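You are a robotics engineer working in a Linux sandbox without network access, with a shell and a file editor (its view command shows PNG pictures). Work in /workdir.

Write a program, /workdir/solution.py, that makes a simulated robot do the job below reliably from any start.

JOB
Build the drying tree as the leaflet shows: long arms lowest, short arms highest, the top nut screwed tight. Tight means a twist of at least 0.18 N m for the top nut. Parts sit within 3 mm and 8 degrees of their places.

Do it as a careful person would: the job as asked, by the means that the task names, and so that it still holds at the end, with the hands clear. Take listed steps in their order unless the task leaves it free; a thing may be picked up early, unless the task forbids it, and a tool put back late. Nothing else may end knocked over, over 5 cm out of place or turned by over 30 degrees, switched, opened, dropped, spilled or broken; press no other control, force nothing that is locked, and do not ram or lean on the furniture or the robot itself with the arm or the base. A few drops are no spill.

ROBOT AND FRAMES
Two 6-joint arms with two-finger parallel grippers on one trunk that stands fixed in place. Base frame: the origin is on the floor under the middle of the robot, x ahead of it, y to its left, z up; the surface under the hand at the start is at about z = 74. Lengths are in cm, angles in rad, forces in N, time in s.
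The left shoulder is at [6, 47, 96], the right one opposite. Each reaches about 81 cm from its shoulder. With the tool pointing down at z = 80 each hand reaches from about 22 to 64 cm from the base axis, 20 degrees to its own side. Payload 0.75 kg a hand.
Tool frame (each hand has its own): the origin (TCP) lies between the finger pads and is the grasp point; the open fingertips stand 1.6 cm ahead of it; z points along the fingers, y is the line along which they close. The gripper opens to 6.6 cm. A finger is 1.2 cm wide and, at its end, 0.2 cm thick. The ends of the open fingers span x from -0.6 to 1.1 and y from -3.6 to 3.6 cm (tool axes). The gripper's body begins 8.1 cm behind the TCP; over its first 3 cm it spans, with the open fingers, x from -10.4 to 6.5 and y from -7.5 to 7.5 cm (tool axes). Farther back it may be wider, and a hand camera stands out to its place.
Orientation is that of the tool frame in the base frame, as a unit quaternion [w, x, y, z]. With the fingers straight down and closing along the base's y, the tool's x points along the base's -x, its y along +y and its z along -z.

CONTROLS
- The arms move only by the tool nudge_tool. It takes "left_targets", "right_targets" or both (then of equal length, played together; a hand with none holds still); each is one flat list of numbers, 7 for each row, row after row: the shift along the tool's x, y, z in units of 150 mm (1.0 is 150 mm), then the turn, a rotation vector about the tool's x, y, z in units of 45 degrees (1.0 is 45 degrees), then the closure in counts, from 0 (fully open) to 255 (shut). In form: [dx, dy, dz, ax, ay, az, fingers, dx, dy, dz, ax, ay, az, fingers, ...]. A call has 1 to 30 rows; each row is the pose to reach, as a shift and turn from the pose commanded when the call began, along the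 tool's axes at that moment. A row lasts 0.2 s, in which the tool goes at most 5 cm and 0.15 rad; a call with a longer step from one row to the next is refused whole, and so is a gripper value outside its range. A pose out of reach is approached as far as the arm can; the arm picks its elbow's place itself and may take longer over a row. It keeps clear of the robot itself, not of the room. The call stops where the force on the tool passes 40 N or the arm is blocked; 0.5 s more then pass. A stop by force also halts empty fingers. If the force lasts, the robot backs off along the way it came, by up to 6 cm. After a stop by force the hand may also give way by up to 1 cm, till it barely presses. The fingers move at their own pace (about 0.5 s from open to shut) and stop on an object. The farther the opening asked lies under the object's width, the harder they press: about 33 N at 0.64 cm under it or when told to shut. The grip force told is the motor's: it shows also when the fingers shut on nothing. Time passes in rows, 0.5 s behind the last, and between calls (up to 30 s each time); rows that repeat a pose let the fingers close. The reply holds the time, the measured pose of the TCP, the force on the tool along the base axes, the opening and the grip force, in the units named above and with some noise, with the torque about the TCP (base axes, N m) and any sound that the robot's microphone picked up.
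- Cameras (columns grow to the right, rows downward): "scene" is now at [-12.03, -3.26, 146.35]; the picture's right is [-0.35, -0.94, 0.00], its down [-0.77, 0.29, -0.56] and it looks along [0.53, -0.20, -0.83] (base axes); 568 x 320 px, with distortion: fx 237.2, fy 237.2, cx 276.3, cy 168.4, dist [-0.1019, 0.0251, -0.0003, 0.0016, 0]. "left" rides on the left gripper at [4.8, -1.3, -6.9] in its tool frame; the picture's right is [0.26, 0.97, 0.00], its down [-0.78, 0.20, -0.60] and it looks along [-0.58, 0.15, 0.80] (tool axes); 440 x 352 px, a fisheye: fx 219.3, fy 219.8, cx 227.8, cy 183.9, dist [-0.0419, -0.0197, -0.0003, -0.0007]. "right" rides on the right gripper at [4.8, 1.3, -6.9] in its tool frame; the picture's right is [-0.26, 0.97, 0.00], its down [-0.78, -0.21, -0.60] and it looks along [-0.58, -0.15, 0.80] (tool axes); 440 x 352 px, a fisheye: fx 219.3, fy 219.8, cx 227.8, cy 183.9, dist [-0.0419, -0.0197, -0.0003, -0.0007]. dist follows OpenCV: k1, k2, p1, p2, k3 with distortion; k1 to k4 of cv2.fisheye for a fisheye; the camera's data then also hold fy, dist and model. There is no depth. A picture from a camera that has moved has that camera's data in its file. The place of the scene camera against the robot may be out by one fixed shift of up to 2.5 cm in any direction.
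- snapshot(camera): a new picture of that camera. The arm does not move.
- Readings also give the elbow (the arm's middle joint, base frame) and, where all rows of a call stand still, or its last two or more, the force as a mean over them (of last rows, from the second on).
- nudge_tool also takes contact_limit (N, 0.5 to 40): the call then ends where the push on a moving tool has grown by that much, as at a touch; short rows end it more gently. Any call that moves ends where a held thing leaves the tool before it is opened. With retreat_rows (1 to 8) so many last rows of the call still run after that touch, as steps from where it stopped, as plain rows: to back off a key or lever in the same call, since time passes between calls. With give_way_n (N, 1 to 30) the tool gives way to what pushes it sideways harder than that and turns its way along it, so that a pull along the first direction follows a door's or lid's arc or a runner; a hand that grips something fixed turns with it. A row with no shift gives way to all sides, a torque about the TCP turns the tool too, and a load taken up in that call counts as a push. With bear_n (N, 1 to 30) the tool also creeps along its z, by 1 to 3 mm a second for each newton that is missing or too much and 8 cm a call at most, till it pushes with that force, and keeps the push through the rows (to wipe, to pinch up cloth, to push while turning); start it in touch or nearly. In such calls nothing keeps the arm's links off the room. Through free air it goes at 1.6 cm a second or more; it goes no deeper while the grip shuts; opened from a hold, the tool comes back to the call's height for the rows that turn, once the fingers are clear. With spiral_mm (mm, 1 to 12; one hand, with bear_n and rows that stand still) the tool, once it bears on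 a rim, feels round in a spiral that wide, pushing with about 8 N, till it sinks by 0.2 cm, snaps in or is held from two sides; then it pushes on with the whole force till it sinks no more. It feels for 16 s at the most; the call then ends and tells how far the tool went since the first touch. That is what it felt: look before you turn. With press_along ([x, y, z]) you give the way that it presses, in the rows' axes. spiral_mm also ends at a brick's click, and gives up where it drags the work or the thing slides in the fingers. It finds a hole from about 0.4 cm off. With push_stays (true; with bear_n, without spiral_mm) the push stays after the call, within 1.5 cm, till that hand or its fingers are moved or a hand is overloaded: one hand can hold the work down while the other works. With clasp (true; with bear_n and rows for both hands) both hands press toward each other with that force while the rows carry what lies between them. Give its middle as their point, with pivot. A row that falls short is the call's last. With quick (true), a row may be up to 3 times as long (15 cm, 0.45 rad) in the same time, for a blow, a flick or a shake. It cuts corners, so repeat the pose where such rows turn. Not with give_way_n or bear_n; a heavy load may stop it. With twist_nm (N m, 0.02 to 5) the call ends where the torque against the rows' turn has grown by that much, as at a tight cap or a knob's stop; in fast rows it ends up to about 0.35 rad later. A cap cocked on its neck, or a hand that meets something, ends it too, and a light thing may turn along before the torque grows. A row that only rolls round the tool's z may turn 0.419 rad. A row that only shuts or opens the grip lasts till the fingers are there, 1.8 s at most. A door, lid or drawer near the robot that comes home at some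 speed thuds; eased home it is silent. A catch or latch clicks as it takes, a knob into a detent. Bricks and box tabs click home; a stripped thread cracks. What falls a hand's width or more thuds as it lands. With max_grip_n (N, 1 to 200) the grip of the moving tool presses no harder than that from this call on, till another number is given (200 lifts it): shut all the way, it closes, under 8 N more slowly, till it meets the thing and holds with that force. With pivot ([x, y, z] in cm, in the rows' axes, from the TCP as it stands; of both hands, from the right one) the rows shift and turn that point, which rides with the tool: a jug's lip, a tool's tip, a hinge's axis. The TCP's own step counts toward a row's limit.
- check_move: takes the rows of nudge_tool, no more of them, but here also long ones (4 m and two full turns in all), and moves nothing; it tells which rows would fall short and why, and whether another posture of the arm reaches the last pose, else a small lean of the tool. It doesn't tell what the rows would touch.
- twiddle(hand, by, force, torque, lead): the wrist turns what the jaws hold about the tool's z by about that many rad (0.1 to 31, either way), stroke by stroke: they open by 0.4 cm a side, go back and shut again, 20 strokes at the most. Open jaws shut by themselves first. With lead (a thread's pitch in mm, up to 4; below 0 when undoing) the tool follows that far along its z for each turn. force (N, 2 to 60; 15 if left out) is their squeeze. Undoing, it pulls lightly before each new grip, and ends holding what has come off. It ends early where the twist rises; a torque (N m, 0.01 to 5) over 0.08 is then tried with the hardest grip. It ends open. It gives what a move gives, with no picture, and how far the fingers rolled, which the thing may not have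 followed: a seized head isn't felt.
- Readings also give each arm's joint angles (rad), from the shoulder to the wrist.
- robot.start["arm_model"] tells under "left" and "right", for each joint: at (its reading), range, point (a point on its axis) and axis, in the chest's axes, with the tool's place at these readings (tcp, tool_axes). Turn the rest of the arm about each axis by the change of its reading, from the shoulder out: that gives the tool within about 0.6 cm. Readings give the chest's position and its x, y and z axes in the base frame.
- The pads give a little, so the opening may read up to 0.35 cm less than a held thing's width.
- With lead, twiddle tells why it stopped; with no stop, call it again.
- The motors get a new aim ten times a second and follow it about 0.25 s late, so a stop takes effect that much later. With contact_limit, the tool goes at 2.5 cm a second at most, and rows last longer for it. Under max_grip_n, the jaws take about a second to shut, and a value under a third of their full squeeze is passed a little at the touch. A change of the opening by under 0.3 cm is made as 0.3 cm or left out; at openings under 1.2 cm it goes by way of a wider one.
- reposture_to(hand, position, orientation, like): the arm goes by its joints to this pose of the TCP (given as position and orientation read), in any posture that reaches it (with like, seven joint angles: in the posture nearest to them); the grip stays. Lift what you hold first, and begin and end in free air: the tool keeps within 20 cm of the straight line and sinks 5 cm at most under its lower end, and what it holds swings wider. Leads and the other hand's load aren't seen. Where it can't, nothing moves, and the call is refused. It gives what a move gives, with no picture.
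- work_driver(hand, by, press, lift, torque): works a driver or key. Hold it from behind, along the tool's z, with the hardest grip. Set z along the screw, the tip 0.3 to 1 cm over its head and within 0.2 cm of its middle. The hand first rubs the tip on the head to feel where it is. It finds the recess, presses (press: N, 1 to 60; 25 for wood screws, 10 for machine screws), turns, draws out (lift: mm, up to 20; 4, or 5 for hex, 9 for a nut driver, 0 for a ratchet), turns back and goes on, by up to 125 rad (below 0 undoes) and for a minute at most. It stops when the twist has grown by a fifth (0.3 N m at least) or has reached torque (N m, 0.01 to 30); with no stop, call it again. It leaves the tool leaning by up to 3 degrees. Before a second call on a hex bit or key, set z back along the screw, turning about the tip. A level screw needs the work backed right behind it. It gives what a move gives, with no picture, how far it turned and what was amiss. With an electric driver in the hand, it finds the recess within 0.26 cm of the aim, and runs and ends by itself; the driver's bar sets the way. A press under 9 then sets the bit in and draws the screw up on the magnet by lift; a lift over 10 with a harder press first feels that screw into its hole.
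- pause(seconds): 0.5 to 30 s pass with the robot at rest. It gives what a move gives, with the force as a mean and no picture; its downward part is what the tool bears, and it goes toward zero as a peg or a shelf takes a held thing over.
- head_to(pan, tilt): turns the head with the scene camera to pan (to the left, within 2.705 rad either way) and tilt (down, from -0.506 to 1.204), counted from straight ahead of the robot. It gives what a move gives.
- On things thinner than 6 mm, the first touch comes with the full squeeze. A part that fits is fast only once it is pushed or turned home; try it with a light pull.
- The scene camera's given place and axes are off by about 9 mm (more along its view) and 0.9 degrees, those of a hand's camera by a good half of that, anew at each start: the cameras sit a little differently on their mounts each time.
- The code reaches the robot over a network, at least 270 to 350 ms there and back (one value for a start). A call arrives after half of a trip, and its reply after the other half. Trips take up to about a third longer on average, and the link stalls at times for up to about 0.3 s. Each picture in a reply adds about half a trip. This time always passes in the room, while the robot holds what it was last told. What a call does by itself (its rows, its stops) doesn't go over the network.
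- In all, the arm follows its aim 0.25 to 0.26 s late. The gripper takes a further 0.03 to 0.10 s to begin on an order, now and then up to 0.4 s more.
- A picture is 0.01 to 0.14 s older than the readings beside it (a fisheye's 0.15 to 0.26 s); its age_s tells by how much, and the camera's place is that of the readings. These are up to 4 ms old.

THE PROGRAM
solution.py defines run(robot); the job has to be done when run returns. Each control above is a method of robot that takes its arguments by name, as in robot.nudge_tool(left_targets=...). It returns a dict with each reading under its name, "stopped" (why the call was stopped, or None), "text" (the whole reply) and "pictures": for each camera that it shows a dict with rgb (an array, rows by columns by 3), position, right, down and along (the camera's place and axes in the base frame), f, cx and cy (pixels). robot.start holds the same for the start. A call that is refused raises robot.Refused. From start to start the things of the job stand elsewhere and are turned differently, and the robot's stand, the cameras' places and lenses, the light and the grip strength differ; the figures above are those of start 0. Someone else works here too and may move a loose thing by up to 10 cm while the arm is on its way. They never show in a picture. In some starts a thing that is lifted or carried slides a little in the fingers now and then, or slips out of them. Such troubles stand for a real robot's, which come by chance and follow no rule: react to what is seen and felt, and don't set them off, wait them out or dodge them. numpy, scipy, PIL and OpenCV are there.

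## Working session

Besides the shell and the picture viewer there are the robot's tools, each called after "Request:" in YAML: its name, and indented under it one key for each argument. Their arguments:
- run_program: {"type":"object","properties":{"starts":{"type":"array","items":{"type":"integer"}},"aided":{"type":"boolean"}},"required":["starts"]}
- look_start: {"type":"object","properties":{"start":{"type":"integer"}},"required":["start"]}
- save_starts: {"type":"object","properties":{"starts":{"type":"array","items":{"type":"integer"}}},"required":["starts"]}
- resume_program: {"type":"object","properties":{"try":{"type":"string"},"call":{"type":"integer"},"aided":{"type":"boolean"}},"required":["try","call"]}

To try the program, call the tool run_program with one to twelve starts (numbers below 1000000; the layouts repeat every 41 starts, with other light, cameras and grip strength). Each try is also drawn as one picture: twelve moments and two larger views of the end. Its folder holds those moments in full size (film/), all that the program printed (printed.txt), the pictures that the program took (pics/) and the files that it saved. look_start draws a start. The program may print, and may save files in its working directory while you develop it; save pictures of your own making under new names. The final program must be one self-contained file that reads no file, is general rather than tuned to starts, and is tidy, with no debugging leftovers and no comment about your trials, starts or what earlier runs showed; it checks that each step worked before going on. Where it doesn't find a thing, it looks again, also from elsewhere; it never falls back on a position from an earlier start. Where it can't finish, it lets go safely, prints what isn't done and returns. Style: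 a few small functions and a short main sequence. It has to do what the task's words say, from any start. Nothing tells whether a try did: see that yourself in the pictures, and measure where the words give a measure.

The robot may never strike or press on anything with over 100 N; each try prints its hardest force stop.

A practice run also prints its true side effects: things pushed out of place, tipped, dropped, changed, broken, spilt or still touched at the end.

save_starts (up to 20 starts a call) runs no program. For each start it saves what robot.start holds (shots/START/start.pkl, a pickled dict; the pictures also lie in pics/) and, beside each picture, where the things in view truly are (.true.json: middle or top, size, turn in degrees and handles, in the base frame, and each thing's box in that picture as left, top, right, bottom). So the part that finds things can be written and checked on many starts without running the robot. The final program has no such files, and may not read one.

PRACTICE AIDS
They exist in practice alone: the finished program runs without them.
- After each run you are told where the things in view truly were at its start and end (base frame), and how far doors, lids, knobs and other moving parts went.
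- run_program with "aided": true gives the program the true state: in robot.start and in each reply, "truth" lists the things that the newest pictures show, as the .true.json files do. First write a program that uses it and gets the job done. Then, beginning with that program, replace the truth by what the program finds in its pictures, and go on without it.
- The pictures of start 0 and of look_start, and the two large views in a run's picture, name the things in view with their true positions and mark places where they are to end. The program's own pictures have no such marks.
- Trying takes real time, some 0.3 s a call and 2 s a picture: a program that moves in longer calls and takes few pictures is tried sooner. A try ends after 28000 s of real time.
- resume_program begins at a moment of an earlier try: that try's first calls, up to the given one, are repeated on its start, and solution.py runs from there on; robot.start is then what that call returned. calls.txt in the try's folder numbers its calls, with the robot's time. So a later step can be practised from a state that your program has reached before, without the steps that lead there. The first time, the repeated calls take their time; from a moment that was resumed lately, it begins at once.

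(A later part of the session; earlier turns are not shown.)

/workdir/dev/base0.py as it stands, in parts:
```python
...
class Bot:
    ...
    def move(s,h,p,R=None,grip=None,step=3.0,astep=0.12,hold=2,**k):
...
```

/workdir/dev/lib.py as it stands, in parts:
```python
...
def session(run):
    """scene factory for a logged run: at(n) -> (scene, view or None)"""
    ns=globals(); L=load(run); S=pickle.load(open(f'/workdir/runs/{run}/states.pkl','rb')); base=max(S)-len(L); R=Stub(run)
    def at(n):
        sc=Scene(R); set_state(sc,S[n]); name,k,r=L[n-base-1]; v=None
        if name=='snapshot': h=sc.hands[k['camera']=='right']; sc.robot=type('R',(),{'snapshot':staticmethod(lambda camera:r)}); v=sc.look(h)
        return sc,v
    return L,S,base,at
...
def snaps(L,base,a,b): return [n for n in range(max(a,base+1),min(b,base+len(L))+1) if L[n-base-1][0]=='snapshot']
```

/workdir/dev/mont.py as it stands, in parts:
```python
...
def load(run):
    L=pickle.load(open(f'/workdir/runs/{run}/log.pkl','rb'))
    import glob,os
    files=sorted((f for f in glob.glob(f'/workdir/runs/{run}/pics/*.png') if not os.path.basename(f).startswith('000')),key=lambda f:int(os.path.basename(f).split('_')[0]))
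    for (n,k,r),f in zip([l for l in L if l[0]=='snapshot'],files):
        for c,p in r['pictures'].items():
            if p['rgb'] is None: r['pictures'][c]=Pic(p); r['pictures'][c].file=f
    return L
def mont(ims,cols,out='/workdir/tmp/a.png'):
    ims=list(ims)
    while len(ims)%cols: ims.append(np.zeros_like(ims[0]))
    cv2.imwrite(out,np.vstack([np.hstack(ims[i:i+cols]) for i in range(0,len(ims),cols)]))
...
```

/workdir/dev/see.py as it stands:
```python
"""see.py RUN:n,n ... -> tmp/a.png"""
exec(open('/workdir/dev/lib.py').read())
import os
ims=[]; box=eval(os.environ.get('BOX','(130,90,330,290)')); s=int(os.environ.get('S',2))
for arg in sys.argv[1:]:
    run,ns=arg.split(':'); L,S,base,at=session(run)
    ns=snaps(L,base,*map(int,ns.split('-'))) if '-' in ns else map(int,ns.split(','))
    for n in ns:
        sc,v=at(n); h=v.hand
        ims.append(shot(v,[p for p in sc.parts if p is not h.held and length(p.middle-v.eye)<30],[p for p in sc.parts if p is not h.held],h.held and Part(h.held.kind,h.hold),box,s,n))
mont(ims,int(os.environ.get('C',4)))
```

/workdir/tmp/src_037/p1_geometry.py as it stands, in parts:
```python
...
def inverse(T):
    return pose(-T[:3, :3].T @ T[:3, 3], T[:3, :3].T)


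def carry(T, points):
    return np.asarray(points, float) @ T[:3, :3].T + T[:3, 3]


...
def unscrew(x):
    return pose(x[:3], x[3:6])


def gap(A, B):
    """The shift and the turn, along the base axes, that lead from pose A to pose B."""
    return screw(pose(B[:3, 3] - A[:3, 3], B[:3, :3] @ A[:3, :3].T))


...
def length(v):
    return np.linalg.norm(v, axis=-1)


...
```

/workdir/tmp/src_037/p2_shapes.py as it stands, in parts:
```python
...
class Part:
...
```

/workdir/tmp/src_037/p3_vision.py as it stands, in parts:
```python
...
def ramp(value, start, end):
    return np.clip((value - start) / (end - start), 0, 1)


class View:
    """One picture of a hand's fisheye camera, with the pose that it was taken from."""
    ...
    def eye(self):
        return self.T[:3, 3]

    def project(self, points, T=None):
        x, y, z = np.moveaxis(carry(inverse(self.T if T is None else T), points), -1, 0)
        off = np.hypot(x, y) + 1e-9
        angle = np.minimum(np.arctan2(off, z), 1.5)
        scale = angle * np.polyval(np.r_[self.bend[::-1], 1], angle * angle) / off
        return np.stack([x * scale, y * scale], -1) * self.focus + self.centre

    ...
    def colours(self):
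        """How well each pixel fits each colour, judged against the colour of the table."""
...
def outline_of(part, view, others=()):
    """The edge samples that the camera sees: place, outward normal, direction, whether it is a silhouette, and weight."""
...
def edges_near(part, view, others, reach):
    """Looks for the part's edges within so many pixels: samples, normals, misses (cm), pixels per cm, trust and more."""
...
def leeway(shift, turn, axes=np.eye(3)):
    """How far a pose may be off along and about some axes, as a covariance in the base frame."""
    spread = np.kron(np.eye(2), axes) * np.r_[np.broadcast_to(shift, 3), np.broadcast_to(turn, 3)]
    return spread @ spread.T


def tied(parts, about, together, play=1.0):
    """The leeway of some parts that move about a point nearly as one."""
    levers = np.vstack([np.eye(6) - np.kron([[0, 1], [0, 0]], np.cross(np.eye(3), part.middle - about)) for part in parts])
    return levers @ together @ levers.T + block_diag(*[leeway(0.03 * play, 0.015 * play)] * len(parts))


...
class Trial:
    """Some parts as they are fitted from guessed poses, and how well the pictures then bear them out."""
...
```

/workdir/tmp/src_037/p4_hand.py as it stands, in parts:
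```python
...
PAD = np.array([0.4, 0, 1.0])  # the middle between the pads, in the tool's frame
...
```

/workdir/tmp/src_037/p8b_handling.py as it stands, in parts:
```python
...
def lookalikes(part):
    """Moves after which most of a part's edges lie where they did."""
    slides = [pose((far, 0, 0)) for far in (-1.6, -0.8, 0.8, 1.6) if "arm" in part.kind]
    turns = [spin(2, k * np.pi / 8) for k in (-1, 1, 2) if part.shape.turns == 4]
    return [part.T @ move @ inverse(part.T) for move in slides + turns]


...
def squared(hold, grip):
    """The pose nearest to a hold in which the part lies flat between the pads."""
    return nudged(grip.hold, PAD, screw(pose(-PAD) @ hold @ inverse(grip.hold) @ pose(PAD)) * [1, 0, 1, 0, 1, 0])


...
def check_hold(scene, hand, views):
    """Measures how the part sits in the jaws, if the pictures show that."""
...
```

View /workdir/tmp/a.png

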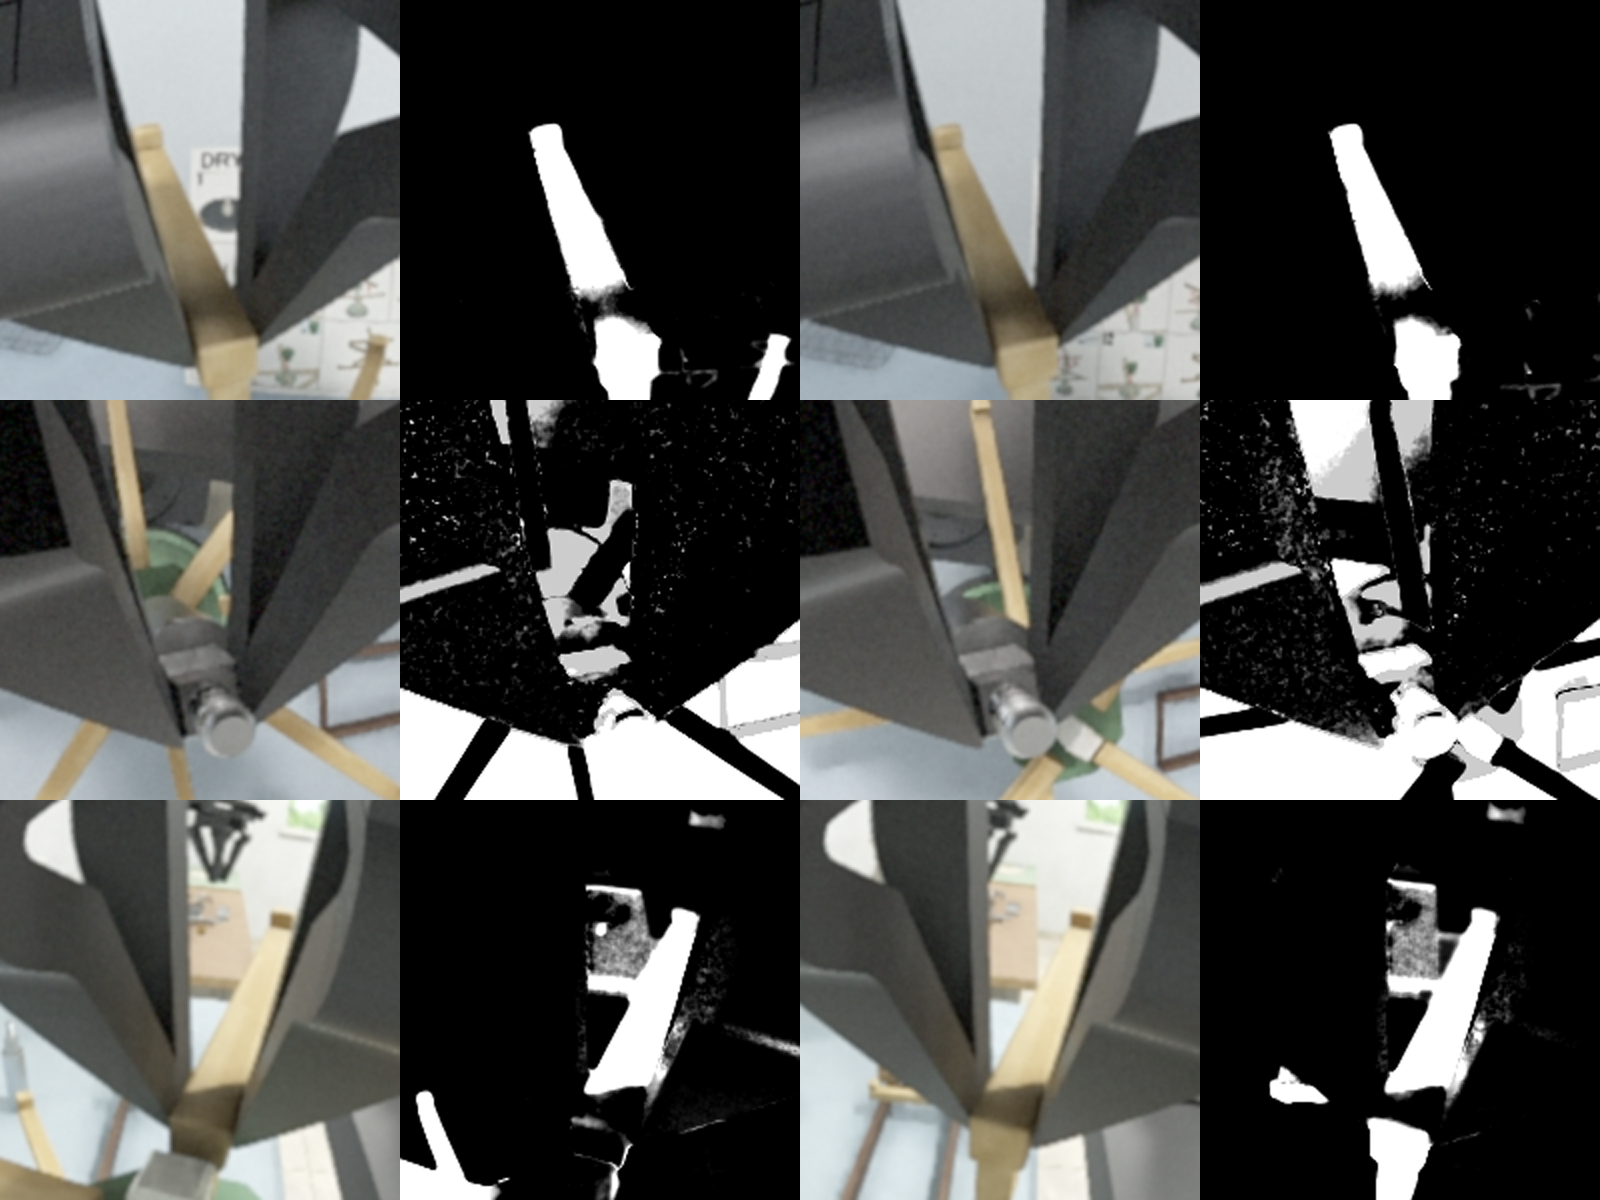

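```bash
cd /workdir && cat > dev/holds.py <<'EOF'
"""collect all in-hand pictures into episodes -> tmp/holds/RUN.pkl"""
exec(open('/workdir/dev/lib.py').read())
import os
os.makedirs('/workdir/tmp/holds',exist_ok=True)
for run in sys.argv[1:]:
    L,S,base,at=session(run); eps=[]; cur={}
    for n in snaps(L,base,1,99999):
        st=S[n]; side=L[n-base-1][1]['camera']; k=side=='right'; d=st['hands'][k]
        if d['held'] is None: cur.pop(side,None); continue
        if side not in cur:
            cur[side]=dict(run=run,side=side,kind=st['parts'][d['held']][0],grip=d['grip'],hold=d['hold'],shots=[]); eps.append(cur[side])
        cur[side]['shots'].append((n,d['hold']))
    pickle.dump(eps,open(f'/workdir/tmp/holds/{run}.pkl','wb')); print(run,len(eps),sum(len(e['shots']) for e in eps)); del L,S
EOF
python3 dev/holds.py $(ls runs | grep -E "^03[47]"); python3 dev/see.py 037_start21:937 037_start28:462 037_start37:319,1244 037_start20:1259 037_start26:844,865,962 037_start19:1099,1253 037_start27:721 037_start40:771
```

```text
034_start11 33 87
034_start12 35 90
034_start13 57 140
034_start14 33 85
034_start15 28 74
034_start16 29 74
034_start17 35 90
034_start18 36 92
037_start19 25 67
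037_start20 35 100
037_start21 32 81
037_start26 25 62
037_start27 21 54
037_start28 31 85
037_start37 29 76
037_start40 27 72
```

View /workdir/tmp/a.png

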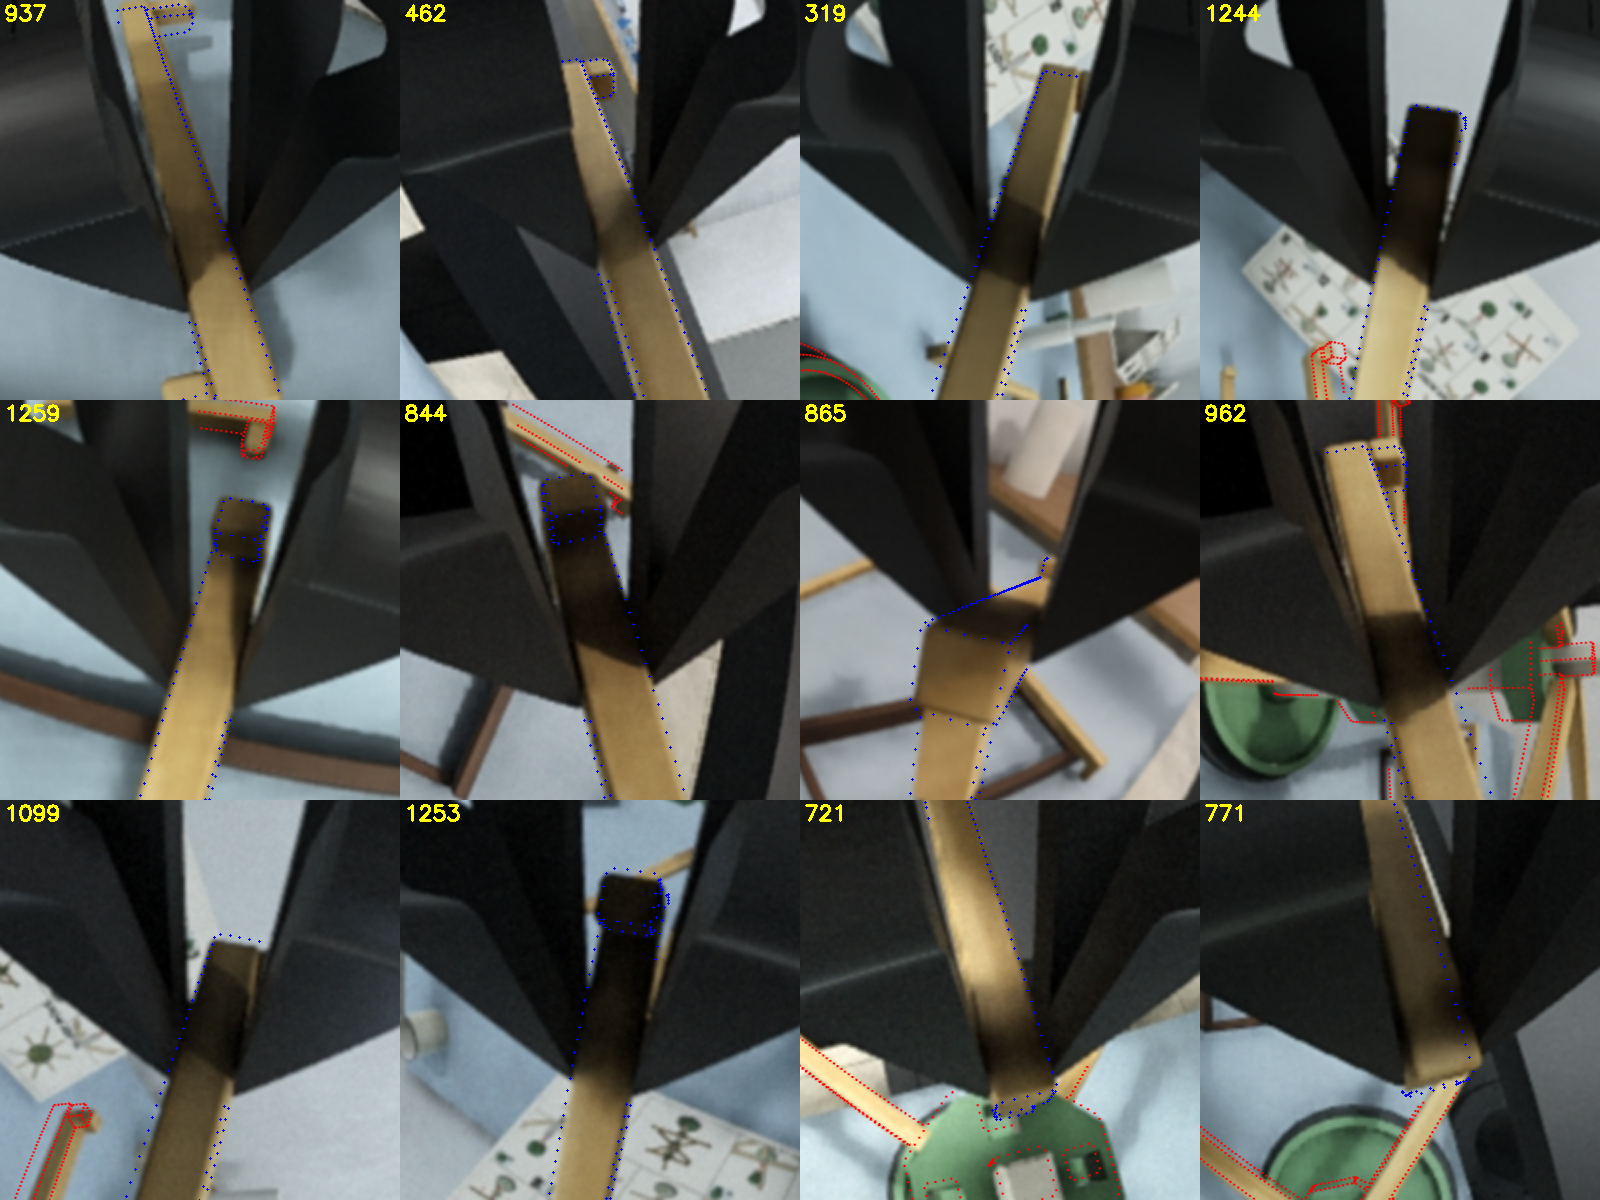

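```bash
cd /workdir && cat > dev/hs.py <<'EOF'
"""in-hand test set: episodes(run) -> list of (episode, scene, hand, [views])"""
exec(open('/workdir/dev/lib.py').read())
import os
RUNS=sorted(f[:-4] for f in os.listdir('/workdir/tmp/holds') if f[0]=='0')
def episodes(run):
    L,S,base,at=session(run)
    for e in pickle.load(open(f'/workdir/tmp/holds/{run}.pkl','rb')):
        views=[]
        for n,_ in e['shots']: sc,v=at(n); v.n=n; views.append(v)
        yield e,sc,v.hand,views
def key_point(kind,fits):
    return np.array([0,0,-1.8]) if 'arm' in kind and fits else np.zeros(3)
def dev(e,A,B):
    """displacement (part frame) of the point that matters, and turn about y in degrees"""
    p=key_point(e['kind'],e['grip'][2]); D=inverse(A)@B
    return np.r_[carry(D,p)-p,np.degrees(gap(A,B)[4])]
EOF
cat > tmp/h1.py <<'EOF'
exec(open('/workdir/dev/hs.py').read())
if len(sys.argv)>3: exec(open(sys.argv[3]).read())
out=[]
for run in RUNS[int(sys.argv[2])::2]:
    for e,sc,h,views in episodes(run):
        groups=[[v] for v in views]+([views[-3:]] if len(views)>=3 and views[-1].n-views[-3].n<9 else [])
        for g in groups:
            h.hold=e['hold']; t=time.process_time(); check_hold(sc,h,g)
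            out.append((run,g[-1].n,len(g),e['kind'],e['grip'][2],dev(e,e['hold'],h.hold),h.hold,e['shots'][0][0],time.process_time()-t))
pickle.dump(out,open(f'/workdir/tmp/h_{sys.argv[1]}_{sys.argv[2]}.pkl','wb'))
EOF
cat > tmp/hsum.py <<'EOF'
import pickle,sys,numpy as np
np.set_printoptions(suppress=True,precision=2,linewidth=200)
for name in sys.argv[1:]:
    O=sum((pickle.load(open(f'/workdir/tmp/h_{name}_{k}.pkl','rb')) for k in (0,1)),[]); print('==',name,len(O),f'{sum(o[8] for o in O):.0f}s')
    for label,f in [('arm fit',lambda o:'arm' in o[3] and o[4]),('arm other',lambda o:'arm' in o[3] and not o[4])]+[(k,lambda o,k=k:o[3]==k) for k in ('dish','post','top post','hub','nut')]:
        for n in (1,3):
            D=np.array([o[5] for o in O if f(o) and o[2]==n])
            if len(D): d=np.linalg.norm(D[:,:3],axis=1); print(f'{label:10s}{n} n={len(D):4d} pct50/90/max',np.percentile(d,[50,90,100]),'>.45:',(d>.45).sum(),'>.7:',(d>.7).sum(),'turn',np.percentile(abs(D[:,3]),[50,90,100]))
EOF
export OMP_NUM_THREADS=1 OPENBLAS_NUM_THREADS=1; time (python3 tmp/h1.py old 0 & python3 tmp/h1.py old 1; wait); python3 tmp/hsum.py old
```

```text
== old 1618 259s
arm fit   1 n= 574 pct50/90/max [0.11 0.42 1.78] >.45: 54 >.7: 32 turn [0.5  2.14 8.33]
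arm fit   3 n= 183 pct50/90/max [0.13 0.43 0.86] >.45: 15 >.7: 4 turn [0.53 1.85 4.72]
arm other 1 n= 295 pct50/90/max [0.15 0.83 2.04] >.45: 66 >.7: 41 turn [0.76 2.55 6.65]
dish      1 n=  25 pct50/90/max [0.09 0.2  0.49] >.45: 1 >.7: 0 turn [0.29 2.3  3.38]
post      1 n= 105 pct50/90/max [0.12 0.23 0.42] >.45: 0 >.7: 0 turn [0.29 0.68 1.43]
post      3 n=  32 pct50/90/max [0.13 0.28 0.4 ] >.45: 0 >.7: 0 turn [0.34 0.56 0.71]
top post  1 n=  48 pct50/90/max [0.13 0.27 2.32] >.45: 1 >.7: 1 turn [ 0.19  1.14 12.44]
top post  3 n=  16 pct50/90/max [0.16 0.3  0.33] >.45: 0 >.7: 0 turn [0.23 1.16 2.97]
hub       1 n= 152 pct50/90/max [0.07 0.15 0.28] >.45: 0 >.7: 0 turn [0.32 1.04 3.73]
hub       3 n=  46 pct50/90/max [0.06 0.14 0.28] >.45: 0 >.7: 0 turn [0.32 1.02 3.69]
nut       1 n= 130 pct50/90/max [0.07 0.15 0.26] >.45: 0 >.7: 0 turn [0.44 1.1  4.38]
nut       3 n=  12 pct50/90/max [0.07 0.15 0.18] >.45: 0 >.7: 0 turn [0.42 0.81 1.21]
real	2m31.124s
user	4m45.697s
sys	0m1.005s
```

```bash
cd /workdir && cat > tmp/v1.py <<'EOF'
_riding=View.riding
def riding(self):
    view=_riding(self)
    light=np.log((self.rgb+8)/(self.hand.white+8)).mean(2); shade=np.uint8(200*ramp(light,-0.9,-1.2))
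    view.colours={k:np.maximum(c,shade) for k,c in self.colours.items()}
    return view
View.riding=riding
def evidence(part, views, others=()):
    total=0
    for view in views:
        points, _, miss, scale, trust, _, weight = edges_near(part, view, others, 2.0)
        along=outline_of(part,view,others)[2]
        px=length(view.project(points+0.25*along)-view.project(points))
        total+=(weight*np.minimum(1,px/4))@(trust*ramp(abs(miss*scale),1.9,0.9)-0.35)
    return total
def check_hold(scene, hand, views):
    part = Part(hand.held.kind, squared(hand.hold, hand.grip))
    about_pads = tied([part], PAD, leeway((0.25, 0.08, 0.25), (0.005, 0.1, 0.01)), 0.3)
    views=[view.inside for view in views]
    def tried(move,reach,doubt):
        t=Trial([part],[move@part.T],views,about_pads,(),reach); t.merit=evidence(t.parts[0],views)/len(views)-doubt; return t
    trials=[tried(np.eye(4),4,0),tried(np.eye(4),12,1)]+[tried(m,9,4) for m in lookalikes(part)*("arm" in part.kind)]
    best=max(trials,key=lambda t:t.merit); global TR; TR=trials
    hand.hold = (best.parts[0] if best.share > 0.42 else part).T
EOF
export OMP_NUM_THREADS=1 OPENBLAS_NUM_THREADS=1; time (python3 tmp/h1.py v1 0 tmp/v1.py & python3 tmp/h1.py v1 1 tmp/v1.py; wait); python3 tmp/hsum.py v1
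```

```text
== v1 1618 116s
arm fit   1 n= 574 pct50/90/max [0.12 0.33 1.77] >.45: 41 >.7: 21 turn [0.53 2.03 5.15]
arm fit   3 n= 183 pct50/90/max [0.16 0.46 0.86] >.45: 19 >.7: 5 turn [0.66 2.2  4.71]
arm other 1 n= 295 pct50/90/max [0.14 0.5  1.82] >.45: 33 >.7: 18 turn [0.61 2.16 5.94]
dish      1 n=  25 pct50/90/max [0.09 0.2  0.4 ] >.45: 0 >.7: 0 turn [0.29 2.5  3.37]
post      1 n= 105 pct50/90/max [0.12 0.23 0.39] >.45: 0 >.7: 0 turn [0.35 0.67 1.66]
post      3 n=  32 pct50/90/max [0.16 0.33 0.39] >.45: 0 >.7: 0 turn [0.34 0.68 0.84]
top post  1 n=  48 pct50/90/max [0.15 0.28 0.31] >.45: 0 >.7: 0 turn [0.37 1.64 2.95]
top post  3 n=  16 pct50/90/max [0.17 0.29 0.3 ] >.45: 0 >.7: 0 turn [0.34 1.33 2.98]
hub       1 n= 152 pct50/90/max [0.07 0.16 0.55] >.45: 1 >.7: 0 turn [0.34 1.04 9.14]
hub       3 n=  46 pct50/90/max [0.07 0.15 0.28] >.45: 0 >.7: 0 turn [0.35 0.99 3.7 ]
nut       1 n= 130 pct50/90/max [0.07 0.15 0.29] >.45: 0 >.7: 0 turn [0.46 1.02 3.05]
nut       3 n=  12 pct50/90/max [0.07 0.14 0.18] >.45: 0 >.7: 0 turn [0.45 0.83 0.98]
real	1m18.830s
user	2m34.214s
sys	0m0.946s
```

```bash
cd /workdir && cat > tmp/hshow.py <<'EOF'
exec(open('/workdir/dev/hs.py').read())
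name,cond=sys.argv[1],sys.argv[2]; skip=int(os.environ.get('SKIP',0))
O=sum((pickle.load(open(f'/workdir/tmp/h_{name}_{k}.pkl','rb')) for k in (0,1)),[])
sel={}
for o in sorted(O,key=lambda o:(o[0],o[1])):
    run,n,nv,kind,fits,D=o[:6]; d=length(D[:3])
    if eval(cond): sel.setdefault((run,o[7]),o)
sel=list(sel.values()); print(len(sel),'episodes'); ims=[]; last=None
for o in sel[skip:skip+15]:
    if o[0]!=last: L,S,base,at=session(o[0]); last=o[0]; E=pickle.load(open(f'/workdir/tmp/holds/{last}.pkl','rb'))
    e=next(e for e in E if e['shots'][0][0]==o[7]); sc,v=at(o[1]); c=v.inside.project(PAD).astype(int); box=(c[0]-75,c[1]-60,c[0]+75,c[1]+110)
    im=cv2.resize(np.uint8(255*(v.rgb[box[1]:box[3],box[0]:box[2],::-1]/255).clip(0,1)**.7),None,fx=2,fy=2,interpolation=cv2.INTER_CUBIC)
    for T,col in ((e['hold'],(255,0,0)),(o[6],(0,0,255))):
        for u,w in (v.inside.project(outline_of(Part(e['kind'],T),v.inside)[0])-box[:2]+.5)*2-.5: cv2.circle(im,(int(round(u)),int(round(w))),1,col,-1)
    im=np.ascontiguousarray(im[::-1,::-1]); cv2.putText(im,f'{o[0][1:3]}/{o[0][9:]} {o[1]} v{o[2]}',(4,16),0,.55,(0,255,255),1); cv2.putText(im,str(o[5]),(4,34),0,.5,(0,255,255),1); ims.append(im)
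mont(ims,5)
EOF
python3 tmp/hshow.py v1 "'arm' in kind and fits and d>.55"
```

```text
13 episodes
```

View /workdir/tmp/a.png

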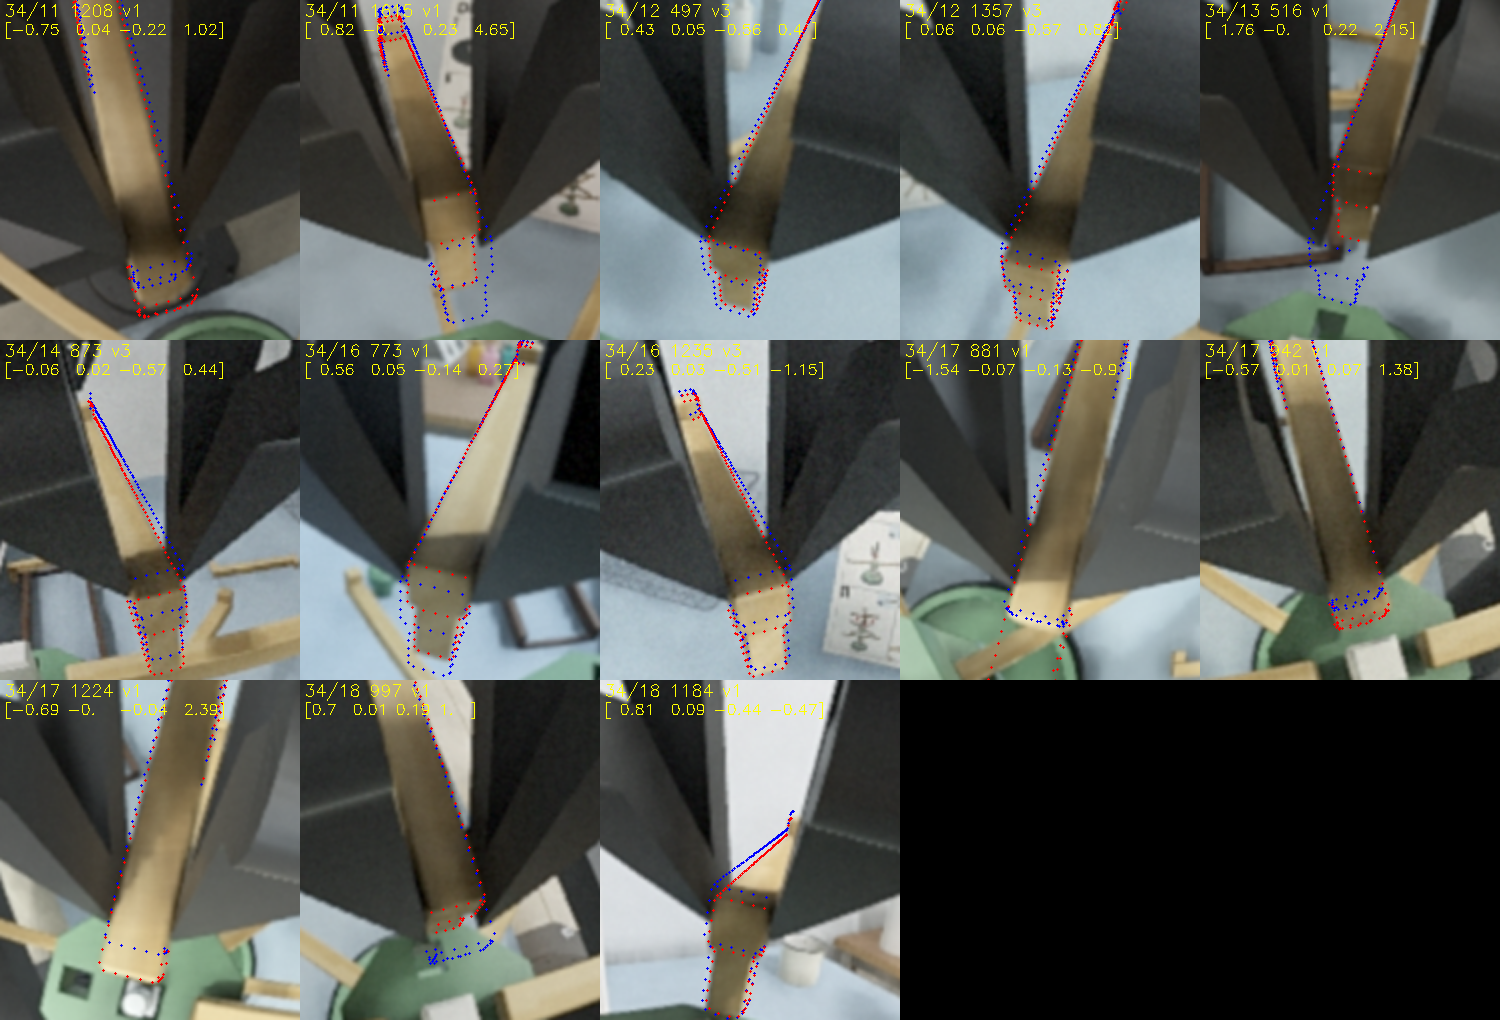

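```bash
cd /workdir && cat > tmp/seat.py <<'EOF'
exec(open('/workdir/dev/hs.py').read())
import re
out={}
for run in RUNS:
    S=pickle.load(open(f'/workdir/runs/{run}/states.pkl','rb')); E=pickle.load(open(f'/workdir/tmp/holds/{run}.pkl','rb')); txt=open(f'/workdir/runs/{run}/trace.txt').read()
    for m in re.finditer(r'thread True pecks (\d+) (.*)\n\[(\d+)\|.*slid \[(.*?)\] \[(.*?)\].*\n\[(\d+)\|.*height left (\S+) share (\S+)',txt):
        if float(m[8])<.5 or abs(float(m[7]))>.3: continue
        n=int(m[3]); D=unscrew(np.r_[np.fromstring(m[4],sep=' '),np.radians(np.fromstring(m[5],sep=' '))]); e=[e for e in E if e['shots'][0][0]<n][-1]
        used=S[int(m[6])]['hands'][e['side']=='right']['hold']; first=np.array([d for d in m[2].split() if d[0]!='>'][-1].split(','),float)/100
        out[run,e['shots'][0][0]]=dict(D=D,used=used,first=first,e=e,pecks=int(m[1]))
pickle.dump(out,open('/workdir/tmp/seat.pkl','wb')); print(len(out))
EOF
python3 tmp/seat.py; cat > tmp/hz.py <<'EOF'
exec(open('/workdir/dev/hs.py').read())
Z=pickle.load(open('/workdir/tmp/seat.pkl','rb'))
def res(z,hold):
    p=key_point(z['e']['kind'],True); M=inverse(z['used'])@hold; d=carry(M,p)-p
    return np.r_[z['first'][:2]+d[:2],(z['D']@M)[2,3]]
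H={'take':{k:z['e']['hold'] for k,z in Z.items()},'used':{k:z['used'] for k,z in Z.items()}}
for name in sys.argv[1:]:
    O=sum((pickle.load(open(f'/workdir/tmp/h_{name}_{k}.pkl','rb')) for k in (0,1)),[]); H[name]={(o[0],o[7]):o[6] for o in O}
for kind in os.environ.get('K','arm,post,hub').split(','):
  for pre in ('034','037'):
    for name,h in H.items():
        R=np.array([res(z,h[k]) for k,z in Z.items() if kind in z['e']['kind'] and k[0].startswith(pre)])
        print(f'{kind:5s}{pre} {name:6s}n={len(R)} median',np.median(R,0),'sd',R.std(0),'xy pct50/90/max',np.percentile(length(R[:,:2]),[50,90,100]),'|z|90',np.percentile(abs(R[:,2]),90).round(2))
EOF
python3 tmp/hz.py old v1
```

```text
258
arm  034 take  n=81 median [-0.04 -0.01  0.12] sd [0.25 0.09 0.22] xy pct50/90/max [0.18 0.41 0.82] |z|90 0.46
arm  034 used  n=81 median [ 0.01 -0.01  0.05] sd [0.13 0.09 0.09] xy pct50/90/max [0.13 0.26 0.35] |z|90 0.17
arm  034 old   n=81 median [ 0.   -0.02  0.07] sd [0.13 0.09 0.1 ] xy pct50/90/max [0.12 0.26 0.34] |z|90 0.19
arm  034 v1    n=81 median [ 0.01 -0.02  0.05] sd [0.13 0.1  0.14] xy pct50/90/max [0.13 0.25 0.32] |z|90 0.22
arm  037 take  n=71 median [-0.04  0.    0.05] sd [0.15 0.11 0.12] xy pct50/90/max [0.13 0.28 0.43] |z|90 0.22
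arm  037 used  n=71 median [0.02 0.01 0.04] sd [0.12 0.1  0.1 ] xy pct50/90/max [0.11 0.25 0.32] |z|90 0.22
arm  037 old   n=71 median [0.02 0.01 0.05] sd [0.12 0.1  0.1 ] xy pct50/90/max [0.11 0.27 0.33] |z|90 0.22
arm  037 v1    n=71 median [0.03 0.   0.03] sd [0.13 0.1  0.11] xy pct50/90/max [0.12 0.27 0.32] |z|90 0.21
post 034 take  n=23 median [0.   0.   0.02] sd [0.17 0.1  0.15] xy pct50/90/max [0.13 0.33 0.38] |z|90 0.19
post 034 used  n=23 median [0.04 0.   0.08] sd [0.09 0.11 0.07] xy pct50/90/max [0.12 0.22 0.28] |z|90 0.17
post 034 old   n=23 median [0.04 0.   0.08] sd [0.09 0.11 0.08] xy pct50/90/max [0.13 0.21 0.3 ] |z|90 0.16
post 034 v1    n=23 median [ 0.04 -0.    0.05] sd [0.09 0.11 0.14] xy pct50/90/max [0.13 0.22 0.29] |z|90 0.15
post 037 take  n=22 median [-0.03  0.03  0.03] sd [0.12 0.13 0.11] xy pct50/90/max [0.14 0.29 0.34] |z|90 0.22
post 037 used  n=22 median [0.02 0.03 0.04] sd [0.11 0.08 0.13] xy pct50/90/max [0.1  0.2  0.34] |z|90 0.26
post 037 old   n=22 median [0.02 0.03 0.04] sd [0.12 0.08 0.12] xy pct50/90/max [0.1  0.2  0.34] |z|90 0.27
post 037 v1    n=22 median [0.03 0.02 0.  ] sd [0.12 0.07 0.11] xy pct50/90/max [0.1  0.21 0.34] |z|90 0.14
hub  034 take  n=24 median [-0.03  0.03  0.  ] sd [0.09 0.11 0.2 ] xy pct50/90/max [0.13 0.21 0.35] |z|90 0.09
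hub  034 used  n=24 median [0.01 0.   0.06] sd [0.09 0.1  0.2 ] xy pct50/90/max [0.09 0.2  0.38] |z|90 0.14
hub  034 old   n=24 median [0.01 0.   0.06] sd [0.09 0.1  0.2 ] xy pct50/90/max [0.09 0.2  0.38] |z|90 0.14
hub  034 v1    n=24 median [0.01 0.   0.05] sd [0.09 0.1  0.2 ] xy pct50/90/max [0.08 0.2  0.39] |z|90 0.14
hub  037 take  n=21 median [0.02 0.01 0.03] sd [0.12 0.11 0.08] xy pct50/90/max [0.15 0.22 0.25] |z|90 0.12
hub  037 used  n=21 median [ 0.01 -0.02  0.02] sd [0.09 0.08 0.07] xy pct50/90/max [0.1  0.2  0.23] |z|90 0.11
hub  037 old   n=21 median [ 0.01 -0.02  0.02] sd [0.09 0.08 0.07] xy pct50/90/max [0.1  0.2  0.23] |z|90 0.11
hub  037 v1    n=21 median [-0.   -0.02  0.02] sd [0.09 0.08 0.06] xy pct50/90/max [0.09 0.19 0.23] |z|90 0.11
```

```bash
cd /workdir && python3 tmp/hshow.py v1 "run[:3]=='037' and (d>.45 or abs(D[3])>3)"; grep -c Dropped runs/03[47]*/trace.txt | tr '\n' ' '
```

```text
16 episodes
runs/034_start11/trace.txt:1 runs/034_start12/trace.txt:0 runs/034_start13/trace.txt:0 runs/034_start14/trace.txt:0 runs/034_start15/trace.txt:0 runs/034_start16/trace.txt:0 runs/034_start17/trace.txt:0 runs/034_start18/trace.txt:0 runs/037_start19/trace.txt:0 runs/037_start20/trace.txt:0 runs/037_start21/trace.txt:1 runs/037_start26/trace.txt:0 runs/037_start27/trace.txt:0 runs/037_start28/trace.txt:0 runs/037_start37/trace.txt:3 runs/037_start40/trace.txt:0 
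```

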